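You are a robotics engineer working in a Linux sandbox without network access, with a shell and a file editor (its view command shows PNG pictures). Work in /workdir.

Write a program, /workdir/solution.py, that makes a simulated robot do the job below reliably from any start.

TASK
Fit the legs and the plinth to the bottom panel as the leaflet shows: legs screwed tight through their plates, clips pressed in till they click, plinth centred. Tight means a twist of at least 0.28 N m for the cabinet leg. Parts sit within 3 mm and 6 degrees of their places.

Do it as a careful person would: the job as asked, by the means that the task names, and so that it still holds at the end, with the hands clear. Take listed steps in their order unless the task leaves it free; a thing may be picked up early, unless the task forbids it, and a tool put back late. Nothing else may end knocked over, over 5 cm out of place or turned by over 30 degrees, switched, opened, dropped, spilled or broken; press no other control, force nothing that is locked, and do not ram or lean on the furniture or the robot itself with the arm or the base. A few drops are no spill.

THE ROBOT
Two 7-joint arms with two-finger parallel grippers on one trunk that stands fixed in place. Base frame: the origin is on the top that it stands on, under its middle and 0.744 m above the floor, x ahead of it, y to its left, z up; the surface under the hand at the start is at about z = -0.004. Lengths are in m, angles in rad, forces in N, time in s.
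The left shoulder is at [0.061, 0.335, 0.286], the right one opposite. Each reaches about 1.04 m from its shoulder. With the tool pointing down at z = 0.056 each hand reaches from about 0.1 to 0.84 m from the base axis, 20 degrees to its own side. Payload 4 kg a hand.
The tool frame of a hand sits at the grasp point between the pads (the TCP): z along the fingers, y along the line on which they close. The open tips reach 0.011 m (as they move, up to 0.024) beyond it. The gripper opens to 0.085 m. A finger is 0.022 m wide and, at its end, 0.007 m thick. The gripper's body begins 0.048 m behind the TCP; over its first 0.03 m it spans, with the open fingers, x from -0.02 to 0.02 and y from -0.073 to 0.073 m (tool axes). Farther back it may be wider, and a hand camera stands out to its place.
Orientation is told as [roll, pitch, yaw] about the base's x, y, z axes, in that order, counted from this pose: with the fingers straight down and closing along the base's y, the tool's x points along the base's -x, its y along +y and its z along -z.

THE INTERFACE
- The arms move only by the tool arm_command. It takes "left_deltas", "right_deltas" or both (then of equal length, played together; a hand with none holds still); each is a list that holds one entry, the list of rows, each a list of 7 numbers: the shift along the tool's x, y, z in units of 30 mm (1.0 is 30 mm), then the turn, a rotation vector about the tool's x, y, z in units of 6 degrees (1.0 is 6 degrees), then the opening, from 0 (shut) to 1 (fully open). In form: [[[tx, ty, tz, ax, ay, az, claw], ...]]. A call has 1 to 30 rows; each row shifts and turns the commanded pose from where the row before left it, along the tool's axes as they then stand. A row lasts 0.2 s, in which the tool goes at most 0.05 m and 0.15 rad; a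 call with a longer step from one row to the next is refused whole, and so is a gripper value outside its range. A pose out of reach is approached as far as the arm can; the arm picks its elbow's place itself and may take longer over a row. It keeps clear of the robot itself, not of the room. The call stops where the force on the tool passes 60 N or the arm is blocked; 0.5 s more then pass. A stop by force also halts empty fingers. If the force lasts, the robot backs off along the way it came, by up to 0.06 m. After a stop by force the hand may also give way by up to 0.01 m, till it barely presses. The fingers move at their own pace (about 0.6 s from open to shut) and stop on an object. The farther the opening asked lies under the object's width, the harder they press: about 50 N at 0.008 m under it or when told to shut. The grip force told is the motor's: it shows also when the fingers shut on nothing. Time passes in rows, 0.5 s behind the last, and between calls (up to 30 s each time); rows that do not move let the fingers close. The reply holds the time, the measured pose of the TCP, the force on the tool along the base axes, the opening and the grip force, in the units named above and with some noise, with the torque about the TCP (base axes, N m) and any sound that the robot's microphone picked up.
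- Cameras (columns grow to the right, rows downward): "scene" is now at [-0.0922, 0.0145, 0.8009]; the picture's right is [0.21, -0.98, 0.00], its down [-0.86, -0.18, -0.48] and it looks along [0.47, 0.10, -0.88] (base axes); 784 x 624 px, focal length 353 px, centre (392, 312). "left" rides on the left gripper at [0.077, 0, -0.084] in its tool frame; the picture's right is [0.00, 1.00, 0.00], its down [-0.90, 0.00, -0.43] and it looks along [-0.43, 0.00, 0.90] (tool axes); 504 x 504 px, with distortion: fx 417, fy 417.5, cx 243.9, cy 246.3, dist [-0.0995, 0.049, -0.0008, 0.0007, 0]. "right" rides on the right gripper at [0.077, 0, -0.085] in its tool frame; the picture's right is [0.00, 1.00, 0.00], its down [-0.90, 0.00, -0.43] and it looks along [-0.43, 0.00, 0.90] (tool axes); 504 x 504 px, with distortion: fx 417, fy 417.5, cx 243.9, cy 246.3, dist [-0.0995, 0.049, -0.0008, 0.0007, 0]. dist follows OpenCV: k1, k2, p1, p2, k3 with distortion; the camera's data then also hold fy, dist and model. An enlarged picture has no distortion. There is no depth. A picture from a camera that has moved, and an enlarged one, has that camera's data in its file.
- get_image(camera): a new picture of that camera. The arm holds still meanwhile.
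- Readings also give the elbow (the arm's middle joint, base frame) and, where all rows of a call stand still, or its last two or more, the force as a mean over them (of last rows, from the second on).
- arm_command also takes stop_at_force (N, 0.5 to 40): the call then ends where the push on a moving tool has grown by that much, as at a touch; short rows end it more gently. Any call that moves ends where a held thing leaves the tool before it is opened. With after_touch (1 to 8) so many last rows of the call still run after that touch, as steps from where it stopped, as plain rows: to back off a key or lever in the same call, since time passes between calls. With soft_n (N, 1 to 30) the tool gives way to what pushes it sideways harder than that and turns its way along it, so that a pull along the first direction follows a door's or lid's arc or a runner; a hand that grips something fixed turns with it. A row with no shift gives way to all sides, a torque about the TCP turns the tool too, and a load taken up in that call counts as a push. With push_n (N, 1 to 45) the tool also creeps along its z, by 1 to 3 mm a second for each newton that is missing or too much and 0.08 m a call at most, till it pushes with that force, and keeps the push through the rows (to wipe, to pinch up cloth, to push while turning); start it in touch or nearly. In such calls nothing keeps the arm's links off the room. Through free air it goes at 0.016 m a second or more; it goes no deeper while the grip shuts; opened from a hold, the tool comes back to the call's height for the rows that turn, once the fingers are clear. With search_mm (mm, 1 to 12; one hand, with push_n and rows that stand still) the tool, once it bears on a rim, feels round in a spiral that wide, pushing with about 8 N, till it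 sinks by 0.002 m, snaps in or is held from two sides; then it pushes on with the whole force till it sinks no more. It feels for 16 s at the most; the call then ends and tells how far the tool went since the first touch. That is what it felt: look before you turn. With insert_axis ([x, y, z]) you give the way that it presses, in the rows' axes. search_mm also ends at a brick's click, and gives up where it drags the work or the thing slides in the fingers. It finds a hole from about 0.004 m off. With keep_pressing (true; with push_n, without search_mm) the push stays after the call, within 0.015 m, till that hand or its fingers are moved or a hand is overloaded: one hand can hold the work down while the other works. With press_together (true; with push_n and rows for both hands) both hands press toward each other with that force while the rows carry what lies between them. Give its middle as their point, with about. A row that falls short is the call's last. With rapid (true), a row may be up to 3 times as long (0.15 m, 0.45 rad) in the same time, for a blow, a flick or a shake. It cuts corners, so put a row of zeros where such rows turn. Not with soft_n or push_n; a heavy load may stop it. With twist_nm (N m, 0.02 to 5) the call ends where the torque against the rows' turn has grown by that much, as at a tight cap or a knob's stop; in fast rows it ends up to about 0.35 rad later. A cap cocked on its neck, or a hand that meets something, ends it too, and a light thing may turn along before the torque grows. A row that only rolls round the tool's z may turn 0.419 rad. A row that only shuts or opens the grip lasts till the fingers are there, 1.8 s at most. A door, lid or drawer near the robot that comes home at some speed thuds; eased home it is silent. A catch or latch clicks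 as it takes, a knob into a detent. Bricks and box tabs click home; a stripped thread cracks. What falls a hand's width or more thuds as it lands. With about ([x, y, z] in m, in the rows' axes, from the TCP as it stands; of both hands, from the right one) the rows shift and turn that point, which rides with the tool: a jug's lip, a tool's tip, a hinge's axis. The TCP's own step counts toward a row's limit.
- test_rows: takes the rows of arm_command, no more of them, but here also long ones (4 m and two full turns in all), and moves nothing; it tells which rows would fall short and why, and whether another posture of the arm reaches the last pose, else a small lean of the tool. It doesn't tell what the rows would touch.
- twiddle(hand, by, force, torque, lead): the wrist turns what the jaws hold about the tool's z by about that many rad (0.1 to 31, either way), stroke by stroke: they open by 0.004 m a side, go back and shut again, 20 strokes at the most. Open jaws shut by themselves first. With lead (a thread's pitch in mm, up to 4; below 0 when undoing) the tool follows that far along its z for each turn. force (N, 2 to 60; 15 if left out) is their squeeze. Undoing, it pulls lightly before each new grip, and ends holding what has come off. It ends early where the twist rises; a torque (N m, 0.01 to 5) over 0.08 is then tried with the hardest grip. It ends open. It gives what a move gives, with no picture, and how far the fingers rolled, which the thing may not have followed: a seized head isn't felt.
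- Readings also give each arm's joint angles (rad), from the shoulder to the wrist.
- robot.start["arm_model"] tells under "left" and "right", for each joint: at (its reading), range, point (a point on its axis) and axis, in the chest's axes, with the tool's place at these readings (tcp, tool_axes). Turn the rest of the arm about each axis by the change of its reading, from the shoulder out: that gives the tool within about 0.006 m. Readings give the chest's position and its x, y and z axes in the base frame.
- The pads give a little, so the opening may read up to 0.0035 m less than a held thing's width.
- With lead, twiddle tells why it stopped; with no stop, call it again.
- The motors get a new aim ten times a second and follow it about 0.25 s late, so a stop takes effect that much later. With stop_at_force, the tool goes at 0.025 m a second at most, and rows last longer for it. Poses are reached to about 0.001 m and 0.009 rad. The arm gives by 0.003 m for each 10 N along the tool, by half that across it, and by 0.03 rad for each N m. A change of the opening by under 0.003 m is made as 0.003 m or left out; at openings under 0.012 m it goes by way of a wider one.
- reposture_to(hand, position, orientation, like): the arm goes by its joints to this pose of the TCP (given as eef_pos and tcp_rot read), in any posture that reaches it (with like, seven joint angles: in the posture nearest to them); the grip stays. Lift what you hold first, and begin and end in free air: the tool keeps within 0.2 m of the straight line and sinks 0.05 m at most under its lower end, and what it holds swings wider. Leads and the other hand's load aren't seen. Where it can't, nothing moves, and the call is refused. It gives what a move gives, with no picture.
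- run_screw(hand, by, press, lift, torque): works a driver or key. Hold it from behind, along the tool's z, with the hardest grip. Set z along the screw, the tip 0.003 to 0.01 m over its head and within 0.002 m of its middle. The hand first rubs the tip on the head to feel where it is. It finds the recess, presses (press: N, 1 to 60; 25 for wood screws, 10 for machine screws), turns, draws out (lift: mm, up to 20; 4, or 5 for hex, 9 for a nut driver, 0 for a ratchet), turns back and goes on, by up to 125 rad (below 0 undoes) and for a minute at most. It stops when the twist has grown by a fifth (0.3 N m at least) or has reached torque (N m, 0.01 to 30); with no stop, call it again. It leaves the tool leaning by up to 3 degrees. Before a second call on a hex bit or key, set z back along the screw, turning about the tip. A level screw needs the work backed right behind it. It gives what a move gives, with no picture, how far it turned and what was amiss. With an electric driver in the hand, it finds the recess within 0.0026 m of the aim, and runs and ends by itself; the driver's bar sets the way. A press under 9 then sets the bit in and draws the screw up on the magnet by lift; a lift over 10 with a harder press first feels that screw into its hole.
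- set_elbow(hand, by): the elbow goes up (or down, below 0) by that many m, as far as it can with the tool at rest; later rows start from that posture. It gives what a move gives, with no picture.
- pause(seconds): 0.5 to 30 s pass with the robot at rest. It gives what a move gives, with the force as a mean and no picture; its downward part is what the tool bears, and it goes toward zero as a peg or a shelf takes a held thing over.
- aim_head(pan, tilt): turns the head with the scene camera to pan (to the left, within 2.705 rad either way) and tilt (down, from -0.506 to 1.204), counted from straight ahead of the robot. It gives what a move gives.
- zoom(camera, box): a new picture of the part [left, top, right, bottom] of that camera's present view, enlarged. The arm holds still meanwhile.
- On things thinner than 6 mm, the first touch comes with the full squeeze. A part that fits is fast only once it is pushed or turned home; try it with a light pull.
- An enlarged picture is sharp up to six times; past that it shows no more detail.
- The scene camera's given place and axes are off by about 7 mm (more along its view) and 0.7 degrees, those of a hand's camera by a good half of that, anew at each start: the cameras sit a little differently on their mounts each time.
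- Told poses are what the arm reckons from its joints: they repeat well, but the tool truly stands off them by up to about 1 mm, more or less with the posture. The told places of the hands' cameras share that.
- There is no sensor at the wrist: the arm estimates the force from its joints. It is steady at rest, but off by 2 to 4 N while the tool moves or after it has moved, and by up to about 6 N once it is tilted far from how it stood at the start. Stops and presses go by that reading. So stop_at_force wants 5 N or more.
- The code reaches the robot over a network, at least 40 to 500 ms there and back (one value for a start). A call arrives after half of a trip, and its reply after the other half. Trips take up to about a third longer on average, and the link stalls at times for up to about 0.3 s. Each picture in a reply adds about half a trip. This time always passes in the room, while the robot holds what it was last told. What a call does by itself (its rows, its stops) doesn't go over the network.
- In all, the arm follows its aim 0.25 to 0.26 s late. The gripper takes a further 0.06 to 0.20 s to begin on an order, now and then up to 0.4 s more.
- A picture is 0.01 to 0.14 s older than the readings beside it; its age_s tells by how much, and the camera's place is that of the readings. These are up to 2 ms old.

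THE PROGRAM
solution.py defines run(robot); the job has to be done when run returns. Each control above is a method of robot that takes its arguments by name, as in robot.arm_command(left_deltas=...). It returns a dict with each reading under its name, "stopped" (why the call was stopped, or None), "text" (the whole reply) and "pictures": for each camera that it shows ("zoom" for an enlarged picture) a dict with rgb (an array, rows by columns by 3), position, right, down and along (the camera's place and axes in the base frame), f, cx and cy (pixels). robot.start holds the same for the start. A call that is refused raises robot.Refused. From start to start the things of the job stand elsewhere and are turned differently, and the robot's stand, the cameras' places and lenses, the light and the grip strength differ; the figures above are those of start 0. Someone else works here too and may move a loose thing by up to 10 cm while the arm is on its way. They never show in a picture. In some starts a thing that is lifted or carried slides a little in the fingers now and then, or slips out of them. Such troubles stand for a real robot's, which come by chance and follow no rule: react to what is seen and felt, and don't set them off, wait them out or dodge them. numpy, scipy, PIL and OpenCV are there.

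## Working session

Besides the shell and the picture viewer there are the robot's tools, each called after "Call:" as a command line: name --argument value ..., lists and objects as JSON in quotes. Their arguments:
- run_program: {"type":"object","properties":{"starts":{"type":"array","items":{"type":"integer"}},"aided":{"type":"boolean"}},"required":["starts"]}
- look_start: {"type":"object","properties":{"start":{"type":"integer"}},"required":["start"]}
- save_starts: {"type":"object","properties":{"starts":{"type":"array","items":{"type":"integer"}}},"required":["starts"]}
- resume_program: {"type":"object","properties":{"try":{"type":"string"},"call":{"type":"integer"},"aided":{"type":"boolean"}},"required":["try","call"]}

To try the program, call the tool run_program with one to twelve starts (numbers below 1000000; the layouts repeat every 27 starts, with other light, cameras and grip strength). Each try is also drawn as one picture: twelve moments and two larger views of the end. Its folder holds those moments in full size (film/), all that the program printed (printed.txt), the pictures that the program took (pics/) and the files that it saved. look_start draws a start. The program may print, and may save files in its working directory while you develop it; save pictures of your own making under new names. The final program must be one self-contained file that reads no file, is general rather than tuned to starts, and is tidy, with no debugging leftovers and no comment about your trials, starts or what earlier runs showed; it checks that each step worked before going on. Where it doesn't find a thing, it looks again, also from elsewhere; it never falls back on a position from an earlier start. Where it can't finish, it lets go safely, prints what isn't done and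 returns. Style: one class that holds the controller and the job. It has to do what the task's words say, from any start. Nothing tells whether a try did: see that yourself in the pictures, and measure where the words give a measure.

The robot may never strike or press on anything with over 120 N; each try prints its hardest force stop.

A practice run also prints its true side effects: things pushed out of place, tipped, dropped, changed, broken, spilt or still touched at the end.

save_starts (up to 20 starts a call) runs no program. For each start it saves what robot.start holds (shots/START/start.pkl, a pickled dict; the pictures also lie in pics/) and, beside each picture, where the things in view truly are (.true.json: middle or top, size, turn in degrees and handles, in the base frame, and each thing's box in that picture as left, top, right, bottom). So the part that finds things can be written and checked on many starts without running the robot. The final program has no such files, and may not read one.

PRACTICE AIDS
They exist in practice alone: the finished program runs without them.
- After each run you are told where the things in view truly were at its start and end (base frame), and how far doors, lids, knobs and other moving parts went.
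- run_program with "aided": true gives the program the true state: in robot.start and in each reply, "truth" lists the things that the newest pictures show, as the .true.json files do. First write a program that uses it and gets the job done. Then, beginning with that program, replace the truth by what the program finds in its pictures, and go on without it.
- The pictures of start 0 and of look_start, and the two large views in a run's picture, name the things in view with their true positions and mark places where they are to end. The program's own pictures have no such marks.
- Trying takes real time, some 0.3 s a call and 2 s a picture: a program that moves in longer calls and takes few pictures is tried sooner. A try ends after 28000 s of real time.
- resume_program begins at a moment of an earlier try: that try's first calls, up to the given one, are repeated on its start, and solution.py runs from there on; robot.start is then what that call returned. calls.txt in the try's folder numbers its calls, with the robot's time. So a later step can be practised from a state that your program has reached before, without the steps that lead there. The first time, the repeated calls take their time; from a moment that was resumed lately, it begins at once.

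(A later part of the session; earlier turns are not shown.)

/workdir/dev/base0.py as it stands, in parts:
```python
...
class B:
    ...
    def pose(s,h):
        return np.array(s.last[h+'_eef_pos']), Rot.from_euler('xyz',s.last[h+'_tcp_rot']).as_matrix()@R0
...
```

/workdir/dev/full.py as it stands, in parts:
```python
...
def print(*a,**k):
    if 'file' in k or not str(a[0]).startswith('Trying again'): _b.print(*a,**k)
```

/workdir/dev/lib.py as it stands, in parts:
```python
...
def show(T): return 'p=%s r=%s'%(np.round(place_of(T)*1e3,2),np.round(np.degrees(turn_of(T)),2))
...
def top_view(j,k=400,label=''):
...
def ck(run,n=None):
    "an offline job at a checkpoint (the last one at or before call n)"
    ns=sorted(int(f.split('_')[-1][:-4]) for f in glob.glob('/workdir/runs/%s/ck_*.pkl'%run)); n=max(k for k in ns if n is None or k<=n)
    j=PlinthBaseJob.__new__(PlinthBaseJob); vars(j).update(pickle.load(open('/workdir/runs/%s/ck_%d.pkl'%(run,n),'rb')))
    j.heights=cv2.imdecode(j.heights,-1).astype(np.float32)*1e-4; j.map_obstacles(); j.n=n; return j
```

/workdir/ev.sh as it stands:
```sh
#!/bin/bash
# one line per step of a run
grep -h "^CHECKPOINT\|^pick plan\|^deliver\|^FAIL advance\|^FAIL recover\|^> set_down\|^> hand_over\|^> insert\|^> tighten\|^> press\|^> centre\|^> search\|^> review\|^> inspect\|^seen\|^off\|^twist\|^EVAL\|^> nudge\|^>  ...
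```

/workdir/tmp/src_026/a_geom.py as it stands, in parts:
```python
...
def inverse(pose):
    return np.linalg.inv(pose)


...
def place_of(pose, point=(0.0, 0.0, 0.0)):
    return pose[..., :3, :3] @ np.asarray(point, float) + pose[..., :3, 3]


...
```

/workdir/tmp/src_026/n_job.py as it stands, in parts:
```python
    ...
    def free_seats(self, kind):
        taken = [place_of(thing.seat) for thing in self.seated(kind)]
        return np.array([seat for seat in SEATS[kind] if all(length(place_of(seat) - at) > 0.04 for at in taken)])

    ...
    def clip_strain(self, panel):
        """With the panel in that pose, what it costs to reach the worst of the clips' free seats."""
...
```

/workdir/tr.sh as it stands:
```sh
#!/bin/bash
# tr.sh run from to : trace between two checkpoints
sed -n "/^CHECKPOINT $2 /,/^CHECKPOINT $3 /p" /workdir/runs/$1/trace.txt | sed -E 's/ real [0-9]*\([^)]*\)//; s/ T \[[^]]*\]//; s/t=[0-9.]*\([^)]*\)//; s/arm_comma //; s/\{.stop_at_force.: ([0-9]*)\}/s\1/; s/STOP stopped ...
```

Call:
run_program --starts '[58,59,43,44,45,46,47,48]' --aided true

```text
start 58: the program ran to its end; ended at 1698 s after 838 calls; force stops 0; side effects: none; picture: runs/026_start58/film.png
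truly, at the start (base frame, m): bottom panel middle [0.317, 0.309, 0.008], turned -89.0 degrees; leg plate middle [0.652, 0.375, 0.014], turned -8.0 degrees; leg plate middle [0.632, 0.607, 0.014], turned -137.0 degrees; leg plate middle [0.161, 0.581, 0.014], turned 159.0 degrees; leg plate middle [0.279, 0.758, 0.014], turned 176.0 degrees; plinth board middle [0.482, 0.328, 0.044], turned -96.0 degrees; cabinet leg middle [0.431, 0.101, 0.017], turned 119.0 degrees; cabinet leg middle [0.48, 0.044, 0.017], turned -61.0 degrees; cabinet leg middle [0.1, 0.148, 0.017], turned 141.0 degrees; cabinet leg middle [0.163, 0.061, 0.017], turned 42.0 degrees; plinth clip middle [0.167, 0.461, 0.009], turned 85.0 degrees; plinth clip middle [0.374, 0.733, 0.009], turned 172.0 degrees; leg holder middle [0.326, 0.001, 0.02], turned -93.0 degrees; leaflet middle [0.626, 0.018, 0.132], turned -93.0 degrees; plate holder middle [0.368, 0.6, 0.007], turned -93.0 degrees; bush plate middle [0.311, -0.323, 0.006], turned -93.0 degrees
truly, at the end (base frame, m): bottom panel middle [0.312, 0.31, 0.008], turned -94.0 degrees; leg plate middle [0.27, 0.435, 0.022], turned 87.0 degrees; leg plate middle [0.354, 0.186, 0.022], turned -93.0 degrees; leg plate middle [0.37, 0.429, 0.022], turned 86.0 degrees; leg plate middle [0.255, 0.192, 0.022], turned -93.0 degrees; plinth board middle [0.225, 0.315, 0.058], turned -94.0 degrees; cabinet leg middle [0.256, 0.202, 0.052], turned -164.0 degrees; cabinet leg middle [0.369, 0.419, 0.052], turned -84.0 degrees; cabinet leg middle [0.355, 0.196, 0.052], turned -168.0 degrees; cabinet leg middle [0.269, 0.425, 0.052], turned -24.0 degrees; plinth clip middle [0.221, 0.266, 0.024], turned -94.0 degrees; plinth clip middle [0.228, 0.366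, 0.024], turned 87.0 degrees; plinth rest middle [0.482, 0.328, 0.013], turned -96.0 degrees; plate holder middle [0.368, 0.6, 0.007], turned -93.0 degrees; leg holder middle [0.326, 0.001, 0.02], turned -93.0 degrees
All parts are fitted.
EVAL  plate xy1.4 z0 leg xy1.7 z0 clip xy0.4 z0 plinth xy1.4 z0

start 59: the program ran to its end; ended at 2206 s after 1266 calls; force stops 0; side effects: none; picture: runs/026_start59/film.png
truly, at the start (base frame, m): bottom panel middle [0.228, 0.318, -0.001], turned -105.0 degrees; leg plate middle [0.596, 0.681, 0.005], turned -42.0 degrees; leg plate middle [0.551, 0.252, 0.005], turned -116.0 degrees; leg plate middle [0.574, 0.37, 0.005], turned 27.0 degrees; leg plate middle [0.618, 0.517, 0.005], turned -54.0 degrees; plinth board middle [0.398, 0.239, 0.035], turned -101.0 degrees; cabinet leg middle [0.3, -0.173, 0.007], turned -48.0 degrees; cabinet leg middle [0.051, 0.11, 0.007], turned -108.0 degrees; cabinet leg middle [0.385, 0.01, 0.007], turned -105.0 degrees; cabinet leg middle [0.179, -0.153, 0.007], turned 154.0 degrees; plinth clip middle [0.456, 0.7, 0.0], turned 58.0 degrees; plinth clip middle [0.282, 0.615, 0.0], turned 106.0 degrees; leaflet middle [0.549, -0.035, 0.123], turned -104.0 degrees; leg holder middle [0.246, -0.01, 0.011], turned -104.0 degrees; plate holder middle [0.407, 0.568, -0.002], turned -104.0 degrees; plinth rest middle [0.398, 0.239, 0.004], turned -101.0 degrees
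truly, at the end (base frame, m): bottom panel middle [0.264, 0.297, -0.001], turned -110.0 degrees; leg plate middle [0.176, 0.2, 0.012], turned -109.0 degrees; leg plate middle [0.353, 0.395, 0.012], turned 70.0 degrees; leg plate middle [0.258, 0.43, 0.012], turned 70.0 degrees; leg plate middle [0.269, 0.166, 0.012], turned -110.0 degrees; plinth board middle [0.398, 0.239, 0.035], turned -101.0 degrees; cabinet leg middle [0.255, 0.42, 0.042], turned -23.0 degrees; cabinet leg middle [0.179, 0.209, 0.042], turned -5.0 degrees; cabinet leg middle [0.349, 0.386, 0.042], turned -171.0 degrees; cabinet leg middle [0.273, 0.175, 0.042], turned -145.0 degrees; plinth clip middle [0.456, 0.7, 0.0], turned 58.0 degrees; plinth clip middle [0.198, 0.374, 0.015], turned 70.0 degrees; plate holder middle [0.407, 0.568, -0.002], turned -104.0 degrees; door buffer middle [0.515, 0.974, 0.011], turned -104.0 degrees; door hinge middle [0.448, 0.991, 0.017], turned -104.0 degrees; hinge holder middle [0.403, 1.002, -0.001], turned -104.0 degrees
Not done: clip, plinth
EVAL  plate xy1.8 z1 leg xy0.9 z1 clip xy99.8 z0 plinth xy233.9 z14

start 43: the program ran to its end; ended at 1643 s after 813 calls; force stops 0; side effects: none; picture: runs/026_start43/film.png
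truly, at the start (base frame, m): bottom panel middle [0.293, -0.108, 0.007], turned -107.0 degrees; leg plate middle [0.513, 0.184, 0.013], turned -90.0 degrees; leg plate middle [0.249, 0.144, 0.013], turned -116.0 degrees; leg plate middle [0.388, 0.357, 0.013], turned -168.0 degrees; leg plate middle [0.377, 0.138, 0.019], turned -101.0 degrees; plinth board middle [0.445, -0.228, 0.043], turned -111.0 degrees; cabinet leg middle [0.31, -0.603, 0.016], turned -101.0 degrees; cabinet leg middle [0.027, -0.492, 0.016], turned 98.0 degrees; cabinet leg middle [0.355, -0.445, 0.016], turned 172.0 degrees; cabinet leg middle [0.281, -0.298, 0.016], turned -96.0 degrees; plinth clip middle [0.186, 0.212, 0.008], turned -6.0 degrees; plinth clip middle [0.256, 0.299, 0.008], turned 33.0 degrees; leaflet middle [0.554, -0.442, 0.131], turned -101.0 degrees; leg holder middle [0.239, -0.4, 0.074], turned 78.0 degrees; plate holder middle [0.383, 0.171, 0.006], turned -101.0 degrees; plinth rest middle [0.445, -0.228, 0.012], turned -111.0 degrees
truly, at the end (base frame, m): bottom panel middle [0.298, -0.105, 0.007], turned -111.0 degrees; leg plate middle [0.299, -0.237, 0.021], turned -111.0 degrees; leg plate middle [0.389, -0.01, 0.021], turned 68.0 degrees; leg plate middle [0.207, -0.2, 0.021], turned -111.0 degrees; leg plate middle [0.295, 0.027, 0.021], turned 69.0 degrees; plinth board middle [0.216, -0.073, 0.057], turned -112.0 degrees; cabinet leg middle [0.21, -0.191, 0.051], turned -52.0 degrees; cabinet leg middle [0.303, -0.228, 0.051], turned 82.0 degrees; cabinet leg middle [0.385, -0.019, 0.051], turned 104.0 degrees; cabinet leg middle [0.292, 0.017, 0.051], turned -71.0 degrees; plinth clip middle [0.197, -0.119, 0.023], turned 68.0 degrees; plinth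 clip middle [0.234, -0.026, 0.023], turned 68.0 degrees; plinth rest middle [0.445, -0.228, 0.012], turned -111.0 degrees; leg holder middle [0.239, -0.4, 0.074], turned 78.0 degrees; plate holder middle [0.383, 0.171, 0.006], turned -101.0 degrees
All parts are fitted.
EVAL  plate xy2.2 z0 leg xy1.6 z0 clip xy1.5 z0 plinth xy0.5 z0

start 44: the program ran to its end; ended at 2278 s after 1215 calls; force stops 0; side effects: none; picture: runs/026_start44/film.png
truly, at the start (base frame, m): bottom panel middle [0.292, 0.0, 0.0], turned 9.0 degrees; leg plate middle [0.271, 0.503, 0.006], turned -176.0 degrees; leg plate middle [0.38, 0.311, 0.012], turned -81.0 degrees; leg plate middle [0.138, 0.213, 0.006], turned 97.0 degrees; leg plate middle [0.306, 0.299, 0.012], turned -81.0 degrees; plinth board middle [0.488, 0.127, 0.036], turned -87.0 degrees; cabinet leg middle [0.513, -0.251, 0.009], turned 76.0 degrees; cabinet leg middle [0.485, -0.163, 0.009], turned 26.0 degrees; cabinet leg middle [0.214, -0.26, 0.009], turned 175.0 degrees; cabinet leg middle [0.288, -0.438, 0.009], turned -180.0 degrees; plinth clip middle [0.53, 0.318, 0.002], turned 45.0 degrees; plinth rest middle [0.488, 0.127, 0.005], turned -87.0 degrees; leg holder middle [0.388, -0.248, 0.012], turned -77.0 degrees; leaflet middle [0.668, -0.187, 0.125], turned -81.0 degrees; bush plate middle [0.427, -0.583, -0.002], turned -81.0 degrees; plate holder middle [0.301, 0.333, -0.001], turned -81.0 degrees
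truly, at the end (base frame, m): bottom panel middle [0.288, 0.012, 0.0], turned 3.0 degrees; leg plate middle [0.169, -0.046, 0.014], turned -177.0 degrees; leg plate middle [0.406, 0.069, 0.014], turned 4.0 degrees; leg plate middle [0.163, 0.055, 0.014], turned -177.0 degrees; leg plate middle [0.412, -0.031, 0.014], turned 3.0 degrees; plinth board middle [0.488, 0.126, 0.036], turned -86.0 degrees; cabinet leg middle [0.179, -0.045, 0.044], turned 29.0 degrees; cabinet leg middle [0.397, 0.068, 0.044], turned 120.0 degrees; cabinet leg middle [0.403, -0.031, 0.044], turned -141.0 degrees; cabinet leg middle [0.173, 0.055, 0.044], turned -39.0 degrees; plinth clip middle [0.244, -0.079, 0.018], turned -179.0 degrees; plinth clip middle [0.343, -0.073, 0.017], turned 3.0 degrees
Not done: clip, plinth
EVAL  plate xy1.7 z0 leg xy1.2 z0 clip xy1.4 z2 plinth xy281.0 z14

start 45: the program ran to its end; ended at 6162 s after 2814 calls; force stops 1, the hardest at 64 N; side effects: none; picture: runs/026_start45/film.png
truly, at the start (base frame, m): bottom panel middle [0.305, -0.15, 0.001], turned 87.0 degrees; leg plate middle [0.547, 0.121, 0.007], turned -23.0 degrees; leg plate middle [0.2, 0.12, 0.009], turned 73.0 degrees; leg plate middle [0.435, 0.311, 0.008], turned 136.0 degrees; leg plate middle [0.148, 0.24, 0.007], turned -166.0 degrees; plinth board middle [0.47, -0.071, 0.037], turned -93.0 degrees; cabinet leg middle [0.461, -0.285, 0.017], turned 174.0 degrees; cabinet leg middle [0.431, -0.382, 0.01], turned -138.0 degrees; cabinet leg middle [0.341, -0.55, 0.01], turned -17.0 degrees; cabinet leg middle [0.028, -0.197, 0.01], turned 100.0 degrees; plinth clip middle [0.408, 0.057, 0.003], turned -174.0 degrees; plinth clip middle [0.346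, 0.367, 0.003], turned -108.0 degrees; leaflet middle [0.59, -0.385, 0.126], turned -92.0 degrees; plinth rest middle [0.47, -0.071, 0.006], turned -93.0 degrees; leg holder middle [0.29, -0.403, 0.068], turned 88.0 degrees; plate holder middle [0.328, 0.196, 0.0], turned -92.0 degrees
truly, at the end (base frame, m): bottom panel middle [0.312, -0.143, 0.001], turned 82.0 degrees; leg plate middle [0.378, -0.03, 0.015], turned 81.0 degrees; leg plate middle [0.279, -0.015, 0.015], turned 82.0 degrees; leg plate middle [0.245, -0.257, 0.015], turned -97.0 degrees; leg plate middle [0.344, -0.271, 0.015], turned -98.0 degrees; plinth board middle [0.47, -0.071, 0.037], turned -93.0 degrees; cabinet leg middle [0.246, -0.247, 0.045], turned -163.0 degrees; cabinet leg middle [0.278, -0.025, 0.045], turned -124.0 degrees; cabinet leg middle [0.345, -0.261, 0.045], turned 135.0 degrees; plinth clip middle [0.392, -0.205, 0.018], turned -98.0 degrees; plinth clip middle [0.406, -0.106, 0.018], turned -98.0 degrees; plate holder middle [0.321, 0.195, 0.0], turned -93.0 degrees
Not done: plinth
EVAL  plate xy0.9 z0 leg xy1.0 z0 clip xy0.3 z1 plinth xy110.1 z14

start 46: the program ran to its end; ended at 1529 s after 757 calls; force stops 0; side effects: none; picture: runs/026_start46/film.png
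truly, at the start (base frame, m): bottom panel middle [0.341, 0.085, 0.005], turned -101.0 degrees; leg plate middle [0.667, 0.39, 0.011], turned 71.0 degrees; leg plate middle [0.48, 0.329, 0.017], turned -101.0 degrees; leg plate middle [0.205, 0.423, 0.011], turned -144.0 degrees; leg plate middle [0.35, 0.577, 0.011], turned -166.0 degrees; plinth board middle [0.538, 0.114, 0.041], turned -112.0 degrees; cabinet leg middle [0.401, -0.169, 0.014], turned 140.0 degrees; cabinet leg middle [0.227, -0.364, 0.014], turned -176.0 degrees; cabinet leg middle [0.096, -0.183, 0.014], turned 159.0 degrees; cabinet leg middle [0.345, -0.126, 0.014], turned -29.0 degrees; plinth clip middle [0.397, 0.259, 0.015], turned 55.0 degrees; plinth clip middle [0.19, 0.049, 0.006], turned -143.0 degrees; leaflet middle [0.537, -0.3, 0.129], turned -101.0 degrees; plate holder middle [0.413, 0.377, 0.004], turned -101.0 degrees; plinth rest middle [0.538, 0.114, 0.01], turned -112.0 degrees; leg holder middle [0.283, -0.209, 0.072], turned 79.0 degrees
truly, at the end (base frame, m): bottom panel middle [0.336, 0.084, 0.005], turned -101.0 degrees; leg plate middle [0.263, -0.026, 0.019], turned -102.0 degrees; leg plate middle [0.362, -0.045, 0.019], turned -102.0 degrees; leg plate middle [0.409, 0.194, 0.019], turned 79.0 degrees; leg plate middle [0.311, 0.214, 0.019], turned 79.0 degrees; plinth board middle [0.25, 0.101, 0.055], turned 79.0 degrees; cabinet leg middle [0.309, 0.204, 0.049], turned 123.0 degrees; cabinet leg middle [0.266, -0.016, 0.049], turned 43.0 degrees; cabinet leg middle [0.364, -0.035, 0.049], turned 92.0 degrees; cabinet leg middle [0.407, 0.185, 0.049], turned 16.0 degrees; plinth clip middle [0.24, 0.052, 0.021], turned -101.0 degrees; plinth clip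 middle [0.26, 0.15, 0.021], turned 79.0 degrees; plinth rest middle [0.538, 0.114, 0.01], turned -112.0 degrees; leg holder middle [0.283, -0.209, 0.072], turned 79.0 degrees; plate holder middle [0.413, 0.377, 0.004], turned -101.0 degrees
All parts are fitted.
EVAL  plate xy1.5 z0 leg xy0.9 z0 clip xy0.9 z0 plinth xy0.4 z0

start 47: the program ran to its end; ended at 1426 s after 821 calls; force stops 0; side effects: none; picture: runs/026_start47/film.png
truly, at the start (base frame, m): bottom panel middle [0.237, 0.57, -0.002], turned 39.0 degrees; leg plate middle [0.272, 1.059, 0.004], turned 17.0 degrees; leg plate middle [0.592, 0.84, 0.004], turned 65.0 degrees; leg plate middle [0.177, 0.805, 0.004], turned -13.0 degrees; leg plate middle [0.368, 0.845, 0.01], turned -93.0 degrees; plinth board middle [0.503, 0.617, 0.034], turned -91.0 degrees; cabinet leg middle [0.403, 0.095, 0.007], turned -56.0 degrees; cabinet leg middle [0.477, 0.379, 0.007], turned -23.0 degrees; cabinet leg middle [0.46, 0.269, 0.007], turned 42.0 degrees; cabinet leg middle [0.19, 0.26, 0.007], turned 16.0 degrees; plinth clip middle [0.126, 0.943, 0.0], turned 123.0 degrees; plinth clip middle [0.371, 1.015, 0.0], turned 137.0 degrees; plinth rest middle [0.503, 0.617, 0.003], turned -91.0 degrees; bush plate middle [0.3, -0.043, -0.004], turned -93.0 degrees; jig fence middle [0.382, -0.103, -0.003], turned -93.0 degrees; leg holder middle [0.32, 0.281, 0.01], turned -93.0 degrees
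truly, at the end (base frame, m): bottom panel middle [0.237, 0.568, -0.002], turned 38.0 degrees; leg plate middle [0.111, 0.533, 0.012], turned -142.0 degrees; leg plate middle [0.302, 0.683, 0.012], turned 38.0 degrees; leg plate middle [0.172, 0.454, 0.012], turned -142.0 degrees; leg plate middle [0.364, 0.604, 0.012], turned 38.0 degrees; plinth board middle [0.292, 0.499, 0.048], turned 38.0 degrees; cabinet leg middle [0.18, 0.46, 0.042], turned -85.0 degrees; cabinet leg middle [0.118, 0.538, 0.042], turned 18.0 degrees; cabinet leg middle [0.295, 0.676, 0.042], turned 101.0 degrees; cabinet leg middle [0.356, 0.598, 0.042], turned 139.0 degrees; plinth clip middle [0.331, 0.53, 0.015], turned -142.0 degrees; plinth clip middle [0.252, 0.468, 0.015], turned -142.0 degrees; plinth rest middle [0.503, 0.617, 0.003], turned -91.0 degrees; leg holder middle [0.32, 0.281, 0.01], turned -93.0 degrees; plate holder middle [0.37, 0.879, -0.003], turned -93.0 degrees
All parts are fitted.
EVAL  plate xy0.8 z0 leg xy0.6 z0 clip xy0.7 z1 plinth xy0.9 z0

start 48: the program ran to its end; ended at 1946 s after 1309 calls; force stops 0; side effects: none; picture: runs/026_start48/film.png
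truly, at the start (base frame, m): bottom panel middle [0.36, 0.556, 0.004], turned -96.0 degrees; leg plate middle [0.233, 0.887, 0.01], turned 2.0 degrees; leg plate middle [0.591, 0.55, 0.01], turned -70.0 degrees; leg plate middle [0.148, 0.742, 0.01], turned -111.0 degrees; leg plate middle [0.312, 0.982, 0.01], turned 12.0 degrees; plinth board middle [0.514, 0.58, 0.04], turned -96.0 degrees; cabinet leg middle [0.214, 0.281, 0.012], turned 130.0 degrees; cabinet leg middle [0.464, 0.223, 0.012], turned -8.0 degrees; cabinet leg middle [0.49, 0.36, 0.012], turned 119.0 degrees; cabinet leg middle [0.172, 0.133, 0.012], turned -134.0 degrees; plinth clip middle [0.424, 1.044, 0.005], turned -129.0 degrees; leg holder middle [0.328, 0.258, 0.071], turned -96.0 degrees; plinth rest middle [0.514, 0.58, 0.009], turned -96.0 degrees; bush plate middle [0.294, -0.065, 0.002], turned -96.0 degrees; jig fence middle [0.373, -0.129, 0.003], turned -96.0 degrees; plate holder middle [0.407, 0.853, 0.003], turned -96.0 degrees
truly, at the end (base frame, m): bottom panel middle [0.364, 0.555, 0.004], turned -98.0 degrees; leg plate middle [0.332, 0.683, 0.017], turned 82.0 degrees; leg plate middle [0.297, 0.442, 0.017], turned -98.0 degrees; leg plate middle [0.396, 0.427, 0.017], turned -98.0 degrees; leg plate middle [0.431, 0.669, 0.017], turned 81.0 degrees; plinth board middle [0.514, 0.58, 0.04], turned -96.0 degrees; cabinet leg middle [0.299, 0.451, 0.047], turned -66.0 degrees; cabinet leg middle [0.429, 0.659, 0.047], turned 61.0 degrees; cabinet leg middle [0.398, 0.437, 0.047], turned -64.0 degrees; plinth clip middle [0.27, 0.518, 0.02], turned -98.0 degrees; plinth clip middle [0.284, 0.617, 0.021], turned 83.0 degrees; leg holder middle [0.328, 0.258, 0.071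], turned -96.0 degrees; bush plate middle [0.294, -0.065, 0.002], turned -96.0 degrees; jig fence middle [0.373, -0.129, 0.003], turned -96.0 degrees; leaflet middle [0.629, 0.256, 0.128], turned -96.0 degrees; side stop middle [0.215, -0.187, 0.004], turned -96.0 degrees
Not done: clip, plinth
EVAL  plate xy0.9 z1 leg xy0.2 z1 clip xy0.3 z1 plinth xy237.5 z14
```

```bash
cd /workdir && cat > ee.sh <<'E'
#!/bin/bash
# mishaps of runs, with repeats folded
for r in "$@"; do echo "== $r"; ./ev.sh $r | grep '!!' | awk '{n=$1; k=$2; s=$0; sub(/.*!! /,"",s); s=k": "substr(s,1,50); if(!(s in c)) o[++m]=s; c[s]++; if(c[s]<=6) at[s]=at[s]" "n} END{for(i=1;i<=m;i++) print c[o[i]]"x",o[i],"@"at[o[i]]}'; done
E
chmod +x ee.sh; ./ee.sh $(ls runs | grep ^026); ./ev.sh 026_start59 | sed -n '/^[0-9]* clip/,$p' | cut -c1-130 | head -40
```

```text
== 026_start43
2x plate: the plate has slid in the fingers @ 138 144
== 026_start44
1x plate: the plate has been moved @ 148
1x plate: the plate is not where it was @ 167
1x leg: the leg has slid in the fingers @ 333
1x clip: the clip has slid in the fingers @ 698
2x clip: stopped in row 4 (left hand): the held thing left  @ 731 788
14x clip: the clip did not click @ 756 813 845 877 909 941
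== 026_start45
1x plate: the plate has slid in the fingers @ 120
1x leg: stopped in row 4 (left hand): the force on the too @ 220
1x leg: the leg is not where it was @ 359
3x leg: the leg has slid in the fingers @ 386 391 395
1x leg: stopped in row 4 (right hand): the held thing left @ 413
1x plinth: the plinth is not where it was @ 842
29x plinth: no further plinth is to be seen @ 855 924 982 1047 1104 1175
== 026_start46
1x clip: reposture_to was refused: it found no way there; n @ 667
== 026_start47
== 026_start48
1x plate: the plate has been moved @ 61
1x plate: the plate is not where it was @ 161
15x clip: the clip did not click @ 877 906 935 964 993 1022
== 026_start58
1x plate: the plate has been moved @ 93
2x leg: the leg has slid in the fingers @ 382 387
== 026_start59
30x clip: no way to take the clip to a seat @ 1074 1088 1094 1100 1106 1112
642 clip shift_panel
670 leg tighten 1.7 right 1.2
705 leg tighten 1.8 left 1.2
738 clip shift_panel
766 leg tighten 1.6 right 1.2
800 leg tighten 1.8 left 1.2
833 clip shift_panel
861 leg tighten 1.7 right 1.2
896 leg tighten 1.8 left 1.2
929 clip shift_panel
957 leg tighten 1.7 right 1.2
991 leg tighten 1.7 left 1.2
1024 clip @0.274,0.612 0.62/0.97 pick l 2.7/12.5
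1038 clip [inf 14 10] hand_over
1051 clip insert (0.5 0.3 0.7)
1074 clip @0.45,0.703 0.69/1.09 !! no way to take the clip to a seat
1088 clip @0.449,0.704 0.65/1.08 !! no way to take the clip to a seat
1094 clip @0.449,0.704 0.70/1.06 !! no way to take the clip to a seat
1100 clip @0.449,0.704 0.68/1.04 !! no way to take the clip to a seat
1106 clip @0.449,0.704 0.70/1.08 !! no way to take the clip to a seat
1112 clip @0.45,0.704 0.67/1.03 !! no way to take the clip to a seat
1118 clip @0.449,0.704 0.67/0.98 !! no way to take the clip to a seat
1124 clip @0.449,0.704 0.70/1.11 !! no way to take the clip to a seat
1130 clip @0.449,0.704 0.59/0.92 !! no way to take the clip to a seat
1136 clip @0.448,0.704 0.64/0.81 !! no way to take the clip to a seat
1142 clip @0.449,0.704 0.64/0.91 !! no way to take the clip to a seat
1148 clip @0.449,0.704 0.66/0.87 !! no way to take the clip to a seat
1154 clip @0.449,0.704 0.68/0.91 !! no way to take the clip to a seat
1160 clip @0.449,0.704 0.68/1.01 !! no way to take the clip to a seat
1166 clip @0.449,0.704 0.66/0.94 !! no way to take the clip to a seat
1172 clip @0.449,0.704 0.64/0.90 !! no way to take the clip to a seat
1178 clip @0.449,0.704 0.72/1.08 !! no way to take the clip to a seat
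1185 clip @0.449,0.704 0.68/1.10 !! no way to take the clip to a seat
1191 clip @0.448,0.703 0.67/0.93 !! no way to take the clip to a seat
1197 clip @0.449,0.704 0.62/0.89 !! no way to take the clip to a seat
1203 clip @0.449,0.704 0.66/0.90 !! no way to take the clip to a seat
1209 clip @0.449,0.704 0.64/0.87 !! no way to take the clip to a seat
1215 clip @0.449,0.704 0.64/0.79 !! no way to take the clip to a seat
1221 clip @0.449,0.704 0.65/0.98 !! no way to take the clip to a seat
1227 clip @0.449,0.704 0.67/0.94 !! no way to take the clip to a seat
```

```bash
cd /workdir && export OMP_NUM_THREADS=1; sed -n '/^CHECKPOINT 642/,/^CHECKPOINT 1074/p' runs/026_start59/trace.txt | grep "^shift\|^slide\|^panel\|^CHECK" | cut -c1-80; ./tr.sh 026_start59 642 670 150 | sed -n '14,24p'; cat > dev/t46.py <<'E'
exec(open('dev/lib.py').read()); log=lambda *a:None
for n in (642,670,738,766,833,861,929,957,1024,1074):
    j=ck('026_start59',n); print(n,show(inverse(j.panel.home)@j.panel.pose),'%.1f'%j.clip_strain(j.panel.pose),place_of(j.panel.pose@j.free_seats('clip'))[:,:2].round(3).tolist())
cv2.imwrite('tmp/a.png',top_view(j,700))
E
python3 dev/t46.py
```

```text
CHECKPOINT 642 clip
shift 4.313196036989341 p=(15.0 40.0 -0.0) r=(0.0 -0.0 2.9)
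slide 0.4 0.22400000000000034
panel p=(-4.1 -1.1 0.2) r=(0.0 0.0 -1.3) 0.87
CHECKPOINT 670 leg
panel p=(0.1 0.4 -0.3) r=(0.0 0.0 -0.5) 0.83
CHECKPOINT 705 leg
panel p=(-3.1 0.3 0.1) r=(0.0 0.0 -2.5) 0.74
CHECKPOINT 738 clip
shift 3.837822031548013 p=(10.0 0.0 -0.0) r=(-0.0 -0.0 4.3)
slide 0.4 0.2240000000000003
panel p=(-1.8 -0.5 -0.2) r=(0.0 0.0 -1.1) 0.86
CHECKPOINT 766 leg
panel p=(-1.3 1.4 0.2) r=(0.0 0.0 -0.7) 0.86
CHECKPOINT 800 leg
panel p=(-2.1 0.4 -0.0) r=(0.0 0.0 -1.4) 0.84
CHECKPOINT 833 clip
shift 3.756525666501866 p=(-0.0 -0.0 0.0) r=(-0.0 0.0 4.3)
slide 0.4 0.22400000000000028
panel p=(-2.7 -0.8 0.1) r=(0.0 0.0 -0.4) 0.82
CHECKPOINT 861 leg
panel p=(-1.1 -2.5 -0.2) r=(0.0 -0.0 -1.8) 0.84
CHECKPOINT 896 leg
panel p=(-0.8 -0.4 -0.0) r=(0.0 0.0 -0.8) 0.84
CHECKPOINT 929 clip
shift 3.564090483339184 p=(5.0 5.0 -0.0) r=(-0.0 0.0 1.4)
slide 0.4 0.22400000000000053
panel p=(-3.0 -2.5 0.0) r=(0.0 0.0 -1.5) 0.83
CHECKPOINT 957 leg
panel p=(-1.3 -0.4 -0.0) r=(0.0 0.0 -1.6) 0.84
CHECKPOINT 991 leg
panel p=(-2.3 1.5 0.1) r=(0.0 0.0 -2.6) 0.84
CHECKPOINT 1024 clip
CHECKPOINT 1038 clip
CHECKPOINT 1051 clip
panel p=(0.4 0.0 -2.8) r=(0.0 -0.0 -0.0) 0.84
CHECKPOINT 1074 clip
before grasp p=(-0.9 0.3 -0.0) r=(0.0 0.0 0.2) 0.52
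#654  r p [0.2467 0.1922 0.1325] F [1.7 0.6 -1.9] w 0.0552 0.0   
view 157 right look_at
before grasp p=(-0.8 0.3 -0.0) r=(0.0 0.0 0.9) 0.44
#656  r p [0.2463 0.1922 0.0982] F [-0.3 0.6 -2.2] w 0.0552 0.0 s9  
#657  r p [0.2456 0.1908 0.0986] F [-0.8 -3.2 -1.1] w 0.0413 50.4   
#658  l p [0.3411 0.3863 0.0985] F [0.2 7.6 -0.2] w 0.0413 50.6 s25  
#659  l p [0.3403 0.3847 0.0975] F [0.7 3.9 0.3] w 0.0484 0.0   
#660  l p [0.3398 0.3857 0.1731] F [3.4 1.3 -1.4] w 0.0484 0.0   
#661  r p [0.2864 0.1677 0.0986] F [0.3 1.8 -1.9] w 0.0484 0.0   
#662  r p [0.286 0.1673 0.174] F [1.8 0.4 -1.5] w 0.0484 0.2   
642 p=[1.62 0.63 0.22] r=[-0.    0.   -2.21] inf [[0.159, 0.39], [0.13, 0.294]]
670 p=[14.08 38.85  0.4 ] r=[-0.    0.   -0.64] inf [[0.191, 0.366], [0.165, 0.27]]
738 p=[11.09 39.64  0.21] r=[-0.    0.   -3.66] inf [[0.197, 0.372], [0.165, 0.278]]
766 p=[19.26 38.47  0.05] r=[-0.    0.   -0.51] inf [[0.189, 0.361], [0.163, 0.264]]
833 p=[15.87 40.24  0.18] r=[-0.    0.   -2.62] inf [[0.195, 0.366], [0.165, 0.271]]
861 p=[13.19 39.39  0.32] r=[-0.   0.   1.3] 3.8 [[0.19, 0.364], [0.166, 0.267]]
929 p=[11.27 36.52  0.14] r=[-0.    0.   -1.35] inf [[0.191, 0.37], [0.163, 0.274]]
957 p=[13.35 38.88  0.18] r=[ 0.    0.   -1.39] inf [[0.192, 0.368], [0.165, 0.272]]
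1024 p=[ 9.78 40.21  0.23] r=[ 0.    0.   -5.59] inf [[0.2, 0.376], [0.165, 0.282]]
1074 p=[10.16 40.21 -2.6 ] r=[ 0.   0.  -5.6] inf [[0.165, 0.282]]
```

View /workdir/tmp/a.png

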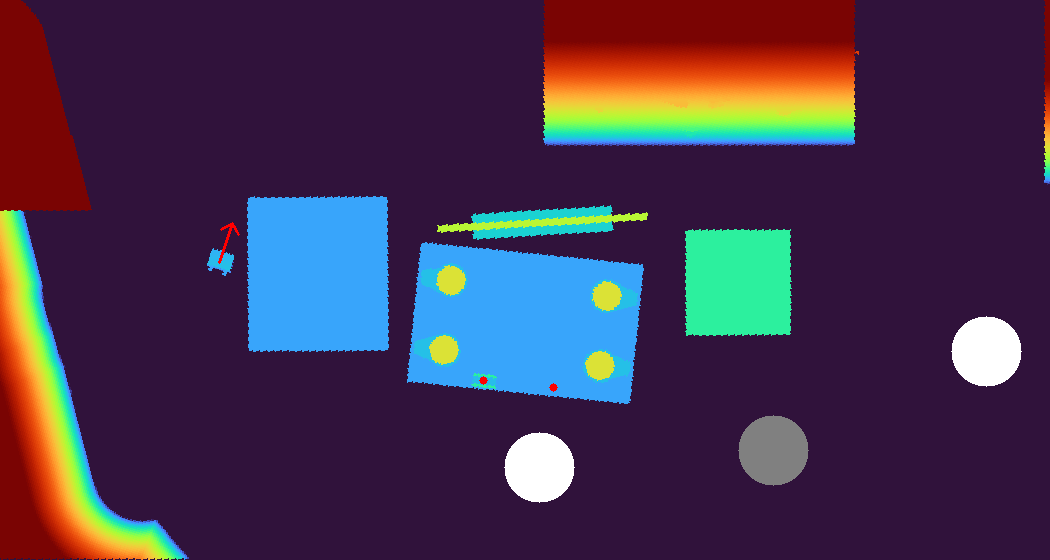

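```bash
cd /workdir && ./ev.sh 026_start48 | sed -n '/^[0-9]* clip/,$p' | cut -c1-130 | head -16; ./tr.sh 026_start48 877 906 | head -32;  ./ev.sh 026_start44 | sed -n '/^[0-9]* clip/,$p' | cut -c1-130 | head -16
```

```text
756 clip @0.172,0.518 0.59/1.07 pick l 1.6/1.6
770 clip insert (0.9 -0.8 5.7) (-0.0 -0.9 6.2) (0.8 0.3 1.3)
802 clip @0.434,1.038 0.62/1.08 pick l 7.3/17.1
818 clip [inf 10 None] set_down
826 clip @0.4,0.072 0.62/1.09 pick r 0.9/6.4
843 clip [inf 9 6] hand_over
854 clip insert (-0.1 -0.0 -1.9)
870 clip review
877 clip press !! the clip did not click
900 clip review
906 clip press !! the clip did not click
929 clip review
935 clip press !! the clip did not click
958 clip review
964 clip press !! the clip did not click
987 clip review
CHECKPOINT 877 clip
view 217 left look_at
before grasp p=(-0.8 -0.9 -0.0) r=(0.0 -0.0 1.2) 0.67
#880  l p [0.2846 0.6166 0.0989] F [2.0 -1.0 0.9] w 0.0851 0.0   
view 218 left look_at
before grasp p=(-0.8 -1.0 -0.0) r=(0.0 -0.0 1.0) 0.65
#882  l p [0.2858 0.6177 0.0651] F [1.5 -0.4 2.5] w 0.0851 0.2 s9  
#883  l p [0.2857 0.6176 0.0588] F [2.2 -0.5 1.1] w 0.0851 0.1 s6  
#884  l p [0.2856 0.6176 0.0549] F [2.5 -0.5 1.7] w 0.0851 0.1   
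#885  l p [0.2864 0.6168 0.051] F [2.3 0.6 1.4] w 0.0851 0.1   
#886  l p [0.2864 0.6169 0.0477] F [2.1 0.2 0.5] w 0.0851 0.0   
#887  l p [0.2871 0.618 0.044] F [2.0 -0.5 0.4] w 0.0851 0.0   
#888  l p [0.2871 0.618 0.0401] F [0.7 -0.4 1.1] w 0.0851 0.1   
#889  l p [0.2865 0.6172 0.0369] F [0.7 -1.2 1.8] w 0.0851 0.0   
#890  l p [0.2868 0.6174 0.0333] F [2.9 0.8 0.8] w 0.0851 0.1   
#891  l p [0.2872 0.6177 0.03] F [3.0 0.3 1.4] w 0.0851 0.0   
#892  l p [0.2873 0.6175 0.0259] F [2.5 0.0 2.7] w 0.0851 0.0   
#893  l p [0.2877 0.6185 0.0226] F [2.1 0.0 1.3] w 0.0851 0.1   
#894  l p [0.2877 0.6185 0.0225] F [0.9 -1.2 8.7] w 0.0858 1.4   
#895  l p [0.2877 0.6185 0.0224] F [0.1 -2.2 15.7] w 0.0858 2.0   
#896  l p [0.2877 0.6186 0.0224] F [-0.2 -2.7 24.1] w 0.0858 2.2   
#897  l p [0.2877 0.6186 0.0223] F [-0.1 -2.8 31.3] w 0.0858 2.8   
#898  l p [0.2863 0.6169 0.0842] F [1.8 -0.2 1.0] w 0.0851 0.1   
FAIL press the clip did not click
FAIL advance the clip did not click
#899  l p [0.2863 0.6168 0.0838] F [1.7 -0.3 0.9] w 0.0851 0.2   
#900  l p [0.2862 0.6163 0.159] F [1.0 -0.3 0.3] w 0.0851 0.2   
CHECKPOINT 900 clip
view 219 left scan
#903  l p [0.3759 0.5007 0.2814] F [2.1 -1.8 1.9] w 0.0851 0.1   
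view 220 left scan
#905  l p [0.3562 0.5693 0.2791] F [2.8 0.1 0.6] w 0.0851 0.1   
630 clip @0.524,0.324 0.68/1.04 pick l 0.7/6.0
644 clip [inf 5 5] hand_over
656 clip insert (0.4 -0.2 -0.8)
669 clip @0.076,0.42 0.67/1.05 pick l 1.5/6.9
685 clip [inf 5 6] hand_over
698 clip insert !! the clip has slid in the fingers
706 clip insert (0.1 -0.2 2.7)
724 clip review
731 clip press !! stopped in row 4 (left hand): the held thing left the too
756 clip press !! the clip did not click
781 clip review
788 clip press !! stopped in row 4 (left hand): the held thing left the too
813 clip press !! the clip did not click
836 clip review
845 clip press !! the clip did not click
868 clip review
```

```bash
cd /workdir && ./tr.sh 026_start48 770 802 150 | tail -34;  ./tr.sh 026_start44 706 724 150| tail -16; echo; grep -h "heard" runs/02[56]*/trace.txt | sed -E 's/.* F \[[^,]*,[^,]*, ([^]]*)\].*heard.: .([^ ]* [^ ]*).*/\1/' | paste -sd' '
```

```text
SHORT [ 0.0008 -0.8943  5.4496]
view 189 left look_at
in hand p=(-0.6 -1.2 0.0) r=(-1.3 0.1 0.1) 0.77
off p=(0.9 -0.8 5.7) r=(-0.8 0.0 -0.0)
#782  l p [0.2646 0.6198 0.0523] F [3.5 -2.6 -0.2] w 0.0343 81.3   
view 190 left look_at
in hand p=(-0.2 0.7 0.2) r=(-1.7 0.0 -0.0) 0.87
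#784  l p [0.2637 0.6219 0.0508] F [1.6 -2.3 -0.7] w 0.0343 81.3   
#785  l p [0.2632 0.621 0.0506] F [1.5 -2.5 -0.3] w 0.0343 81.2   
#786  l p [0.2628 0.6211 0.045] F [1.9 -3.2 1.4] w 0.0343 81.2 s7 STOP 
SHORT [-0.7431 -0.0724  6.0188]
view 191 left look_at
in hand p=(-0.5 -0.3 0.0) r=(-0.1 0.1 -0.1) 0.87
off p=(-0.0 -0.9 6.2) r=(0.2 -0.2 -0.0)
#788  l p [0.2632 0.6208 0.0506] F [1.0 -1.7 -0.8] w 0.0343 81.1   
view 192 left look_at
in hand p=(-0.5 0.3 0.5) r=(0.1 -0.0 0.1) 0.87
#790  l p [0.2633 0.6193 0.0505] F [1.4 -1.9 1.1] w 0.0343 81.2   
#791  l p [0.2635 0.6193 0.0504] F [2.3 -1.8 0.3] w 0.0343 81.6   
#792  l p [0.2652 0.62 0.0402] F [3.7 -3.6 3.5] w 0.0343 81.3 s7 STOP 
SHORT [1.8529 0.584  1.6816]
view 193 left look_at
in hand p=(-0.3 -1.4 -0.3) r=(0.0 0.1 -0.1) 0.70
off p=(0.8 0.3 1.3) r=(-0.1 0.1 0.0)
#794  l p [0.2648 0.6197 0.0396] F [4.0 -2.4 7.8] w 0.0343 81.3   
#795  l p [0.2647 0.6196 0.039] F [0.9 -3.9 16.2] w 0.0343 81.2   
#796  l p [0.2645 0.6197 0.0388] F [1.1 -1.6 22.8] w 0.0339 81.2   
#797  l p [0.2643 0.6197 0.0387] F [-0.7 -1.5 32.7] w 0.0339 81.3   
#798  l p [0.2644 0.6199 0.0384] F [1.5 -1.0 39.6] w 0.0339 81.5   
#799  l p [0.2643 0.62 0.0383] F [0.1 -0.8 49.5] w 0.0339 80.9   
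#800  l p [0.2643 0.62 0.0382] F [0.0 -1.7 51.3] w 0.0343 81.3   
#801  l p [0.2639 0.6201 0.0397] F [2.4 -3.7 0.4] w 0.0416 0.6   
#802  l p [0.2644 0.6164 0.0925] F [1.0 -3.7 -0.9] w 0.0416 0.0   
CHECKPOINT 802 clip
#713  r p [0.2479 -0.0905 0.0554] F [1.2 -0.3 2.3] w 0.0186 75.5   
#714  r p [0.2477 -0.0905 0.0558] F [1.2 -0.3 2.3] w 0.0186 75.5   
#715  r p [0.2479 -0.0903 0.0459] F [0.8 -1.2 2.5] w 0.0186 75.5 s7 STOP 
SHORT [-0.0776  0.4096  2.5447]
view 188 right look_at
in hand p=(-0.1 -0.0 0.1) r=(-0.3 -0.1 0.1) 0.77
off p=(0.1 -0.2 2.7) r=(-0.1 -0.3 0.1)
#717  r p [0.2481 -0.0903 0.0459] F [0.4 -1.6 10.0] w 0.0186 75.7   
#718  r p [0.2482 -0.0903 0.0458] F [0.4 -1.8 20.1] w 0.0186 74.8   
#719  r p [0.2483 -0.0903 0.0458] F [0.1 -2.8 28.1] w 0.0186 75.9   
#720  r p [0.2484 -0.0903 0.0457] F [0.2 -3.0 38.2] w 0.0186 75.7   
#721  r p [0.2487 -0.0906 0.0459] F [0.5 -2.7 45.7] w 0.0186 75.6   
#722  r p [0.2488 -0.0907 0.0459] F [-1.3 -0.3 53.1] w 0.0186 76.1   
#723  r p [0.2486 -0.0907 0.0457] F [1.2 -1.1 1.4] w 0.0255 0.0   
#724  r p [0.2462 -0.0938 0.1007] F [2.2 0.7 0.2] w 0.0255 0.0   
CHECKPOINT 724 clip

1.7    #797 t=1613.2(+1.3) real 2214(+2.3) arm_comma r p [0.2239, 0.2559, 0.0472] F [0.2, -4.6, 20.7] T [0.12, 0.22, 0.11] w 0.0188 42.0   {'heard': 'snap'}    #854 t=1719.4(+1.2) real 2319(+2.4) arm_comma r p [0.2269, 0.3496, 0.0488] F [0.3, -4.0, 24.4] T [-0.29, 0.29, -0.01] w 0.0191 42.0   {'heard': 'snap'} 1.5    #648 t=1212.5(+1.0) real 1885(+2.3) arm_comma l p [0.2082, -0.0539, 0.0367] F [1.2, 3.7, 16.4] T [0.1, 0.16, 0.0] w 0.0339 43.9   {'heard': 'snap'}    #926 t=1739.5(+0.9) real 2432(+2.0) arm_comma r p [0.2, 0.0481, 0.0421] F [1.0, -0.7, 16.2] T [-0.1, 0.01, -0.14] w 0.0348 39.0   {'heard': 'snap'}    #698 t=1481.2(+1.2) real 2210(+2.5) arm_comma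 r p [0.2285, 0.1339, 0.0361] F [-3.3, -5.0, 16.0] T [-0.09, -0.27, 0.65] w 0.0339 59.4   {'heard': 'snap'}    #745 t=1569.7(+1.2) real 2290(+2.3) arm_comma r p [0.2318, 0.0325, 0.0433] F [-3.4, -4.7, 21.7] T [0.31, -0.1, 0.22] w 0.0188 59.6   {'heard': 'snap'}    #710 t=1337.1(+1.0) real 2019(+2.0) arm_comma l p [0.2309, 0.0706, 0.0415] F [-1.4, 2.3, 14.2] T [-0.42, 0.26, -0.05] w 0.0192 35.5   {'heard': 'snap'}    #759 t=1406.7(+1.0) real 2095(+2.0) arm_comma r p [0.2536, 0.1686, 0.0412] F [-1.2, -4.5, 12.5] T [0.18, -0.23, 0.18] w 0.0187 36.0   {'heard': 'snap'}    #687 t=1273.3(+1.0) real 1942(+2.2) arm_comma r p [0.3088, 0.2564, 0.0375] F [0.1, -4.0, 16.0] T [-0.14, 0.56, 0.02] w 0.0339 71.9   {'heard': 'snap'} 2.8    #765 t=1413.3(+1.0) real 2080(+2.1) arm_comma r p [0.2489, 0.3358, 0.0377] F [-0.4, -5.9, 9.5] T [0.32, 0.18, 0.13] w 0.0189 71.5   {'heard': 'snap'}    #697 t=1267.8(+1.0) real 2014(+1.9) arm_comma r p [0.1892, 0.1397, 0.0401] F [0.0, -2.6, 10.0] T [0.17, -0.15, 0.16] w 0.0189 73.7   {'heard': 'snap'}    #737 t=1333.1(+1.0) real 2079(+2.0) arm_comma r p [0.1905, 0.0413, 0.0413] F [-1.8, -2.7, 14.3] T [0.21, -0.31, 0.16] w 0.0189 74.3   {'heard': 'snap'}    #719 t=1489.5(+1.1) real 2379(+2.3) arm_comma l p [0.1852, -0.1151, 0.0509] F [-2.4, 2.2, 15.8] T [0.25, -0.05, 0.09] w 0.0339 83.6   {'heard': 'snap'}    #755 t=1562.9(+1.1) real 2443(+2.6) arm_comma r p [0.2197, -0.0207, 0.0491] F [1.4, -3.7, 16.0] T [-0.24, 0.51, 0.09] w 0.0339 83.3   {'heard': 'snap'} 1.7 1.0 -2.3 2.5 -1.9    #721 t=1268.9(+1.0) real 2146(+2.1) arm_comma l p [0.3423, 0.5176, 0.0289] F [1.0, -2.4, 28.3] T [-0.47, -0.59, -0.1] w 0.034 44.8   {'heard': 'snap'}    #783 t=1371.2(+0.9) real 2241(+1.9) arm_comma r p [0.2647, 0.4542, 0.0345] F [0.3, -4.2, 23.1] T [-0.42, 0.68, -0.05] w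 0.034 44.6   {'heard': 'snap'}    #868 t=1423.5(+1.0) real 2288(+1.9) arm_comma l p [0.2709, 0.5215, 0.0415] F [0.8, -1.5, 25.0] T [-0.19, 0.38, -0.2] w 0.0189 84.5   {'heard': 'snap'}    #740 t=1524.7(+1.2) real 2246(+2.3) arm_comma r p [0.2226, 0.2661, 0.0455] F [-2.6, -3.6, 37.8] T [-0.56, -0.21, -0.14] w 0.0186 55.3   {'heard': 'snap'}    #797 t=1629.6(+1.1) real 2344(+2.3) arm_comma r p [0.2282, 0.3629, 0.0454] F [-1.3, 0.9, 35.9] T [-0.58, 0.29, -0.03] w 0.0186 54.1   {'heard': 'snap'}    #1072 t=1940.9(+1.0) real 2959(+2.1) arm_comma r p [0.1988, 0.3732, 0.0328] F [1.0, 2.3, 11.2] T [-0.62, -0.28, 0.18] w 0.0188 51.1   {'heard': 'snap'}
```

```bash
cd /workdir && export OMP_NUM_THREADS=1; ./tr.sh 026_start45 842 855 150 | head -12; ./ev.sh 026_start45 | sed -n '/^[0-9]* leg/,$p' | cut -c1-130 | head -24; ./tr.sh 026_start45 220 999 170 | head -26
```

```text
CHECKPOINT 842 plinth
#844  r p [0.4535 -0.0999 0.2823] F [-0.4 1.6 -2.1] w 0.0851 0.1   
view 223 right scan
#846  r p [0.5036 -0.1003 0.2805] F [-1.3 1.3 -0.8] w 0.0851 0.0   
view 224 right scan
#848  r p [0.4526 -0.0488 0.2787] F [-2.8 0.2 -1.1] w 0.0851 0.1   
view 225 right scan
seen plinth p=(475.2 -72.4 -1.7) r=(-0.0 0.0 84.8) 0.19 0.19 moved [ 0.2556 -2.0265  5.5552]
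view 226 right scan
#852  r p [0.5113 -0.1001 0.3397] F [-1.7 1.4 -2.3] w 0.0851 0.1   
view 227 right scan
#854  r p [0.4522 -0.0421 0.3393] F [-1.1 -1.4 0.1] w 0.0851 0.0   
205 leg @0.478,-0.287 0.52/0.82 pick l 0.6/0.6
220 leg [20 4 None] set_down !! stopped in row 4 (left hand): the force on the tool passe
227 leg [21 5 None] set_down
234 leg @0.417,-0.381 0.55/0.86 pick r 2.4/8.5
256 leg [inf 6 None] set_down
264 leg @0.012,-0.193 0.60/0.82 pick l 7.4/7.8
282 leg [20 5 None] set_down
290 leg @0.362,-0.554 0.52/0.79 pick r 2.3/7.8
304 leg [inf 6 7] hand_over
317 leg insert (-0.2 -0.4 2.3)
330 leg @0.084,0.14 0.51/0.85 pick l 0.4/0.4
345 leg insert (-0.4 0.1 3.2)
359 leg @0.553,0.247 0.26/0.42 !! the leg is not where it was
372 leg @0.456,0.194 0.58/0.94 pick l 2.3/3.3
386 leg insert !! the leg has slid in the fingers
391 leg insert !! the leg has slid in the fingers
395 leg insert !! the leg has slid in the fingers
400 leg insert (-2.1 -0.6 3.6)
413 leg @0.185,-0.6 0.55/0.86 pick r 0.2/0.2 !! stopped in row 4 (right hand): the held thing left the to
431 leg @0.186,-0.602 0.57/0.88 pick r 1.2/1.8
446 leg insert (1.8 -0.0 31.7) (-0.1 0.1 3.3)
466 leg review
474 leg tighten 1.5 left 1.2
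544 leg tighten 1.4 right 1.2
CHECKPOINT 220 leg
view 86 left look_at
in hand p=(-24.6 0.4 1.3) r=(0.1 17.5 -0.0) 0.20
deliver 20.207819281987938 4.1518878725286985 None
view 87 left look_at
in hand p=(-24.6 -0.1 13.9) r=(-0.1 43.8 0.2) 0.25
#225  l p [0.5255 0.2114 0.1005] F [0.7 1.4 -0.3] w 0.042 86.9  STOP the force on the tool passed its limit at 64 N (the readings are from after the stop)
FAIL set_down stopped in row 4 (left hand): the force on the tool passed its limit at 64 N (the readings are from after the stop)
FAIL deliver stopped in row 4 (left hand): the force on the tool passed its limit at 64 N (the readings are from after the stop)
FAIL advance stopped in row 4 (left hand): the force on the tool passed its limit at 64 N (the readings are from after the stop)
#226  l p [0.5248 0.2099 0.1005] F [0.6 1.8 -1.2] w 0.042 86.8   
#227  l p [0.5249 0.2095 0.1512] F [0.9 1.5 -0.9] w 0.042 86.9   
CHECKPOINT 227 leg
view 88 left look_at
in hand p=(-20.8 0.2 12.2) r=(0.1 42.3 -0.0) 0.23
deliver 21.051954415400058 5.30783327987634 None
view 89 left look_at
in hand p=(-20.9 0.2 13.0) r=(-0.3 42.9 0.1) 0.21
#231  l p [0.5008 0.2155 0.0626] F [5.4 2.2 8.1] w 0.0416 86.2   
#232  l p [0.4995 0.2163 0.0476] F [2.0 1.5 1.5] w 0.0416 84.4 s6 STOP 
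#233  l p [0.4974 0.2153 0.0484] F [-0.8 0.8 -0.7] w 0.0488 0.1   
#234  l p [0.4974 0.2149 0.1235] F [0.6 1.7 0.1] w 0.0488 0.1   
CHECKPOINT 234 leg
#243  r p [0.4661 -0.3617 0.1483] F [-1.5 -0.2 -0.4] w 0.0851 0.0   
view 90 right scan
#245  r p [0.4362 -0.3453 0.1472] F [-0.7 -0.1 -0.3] w 0.0851 0.0   
```

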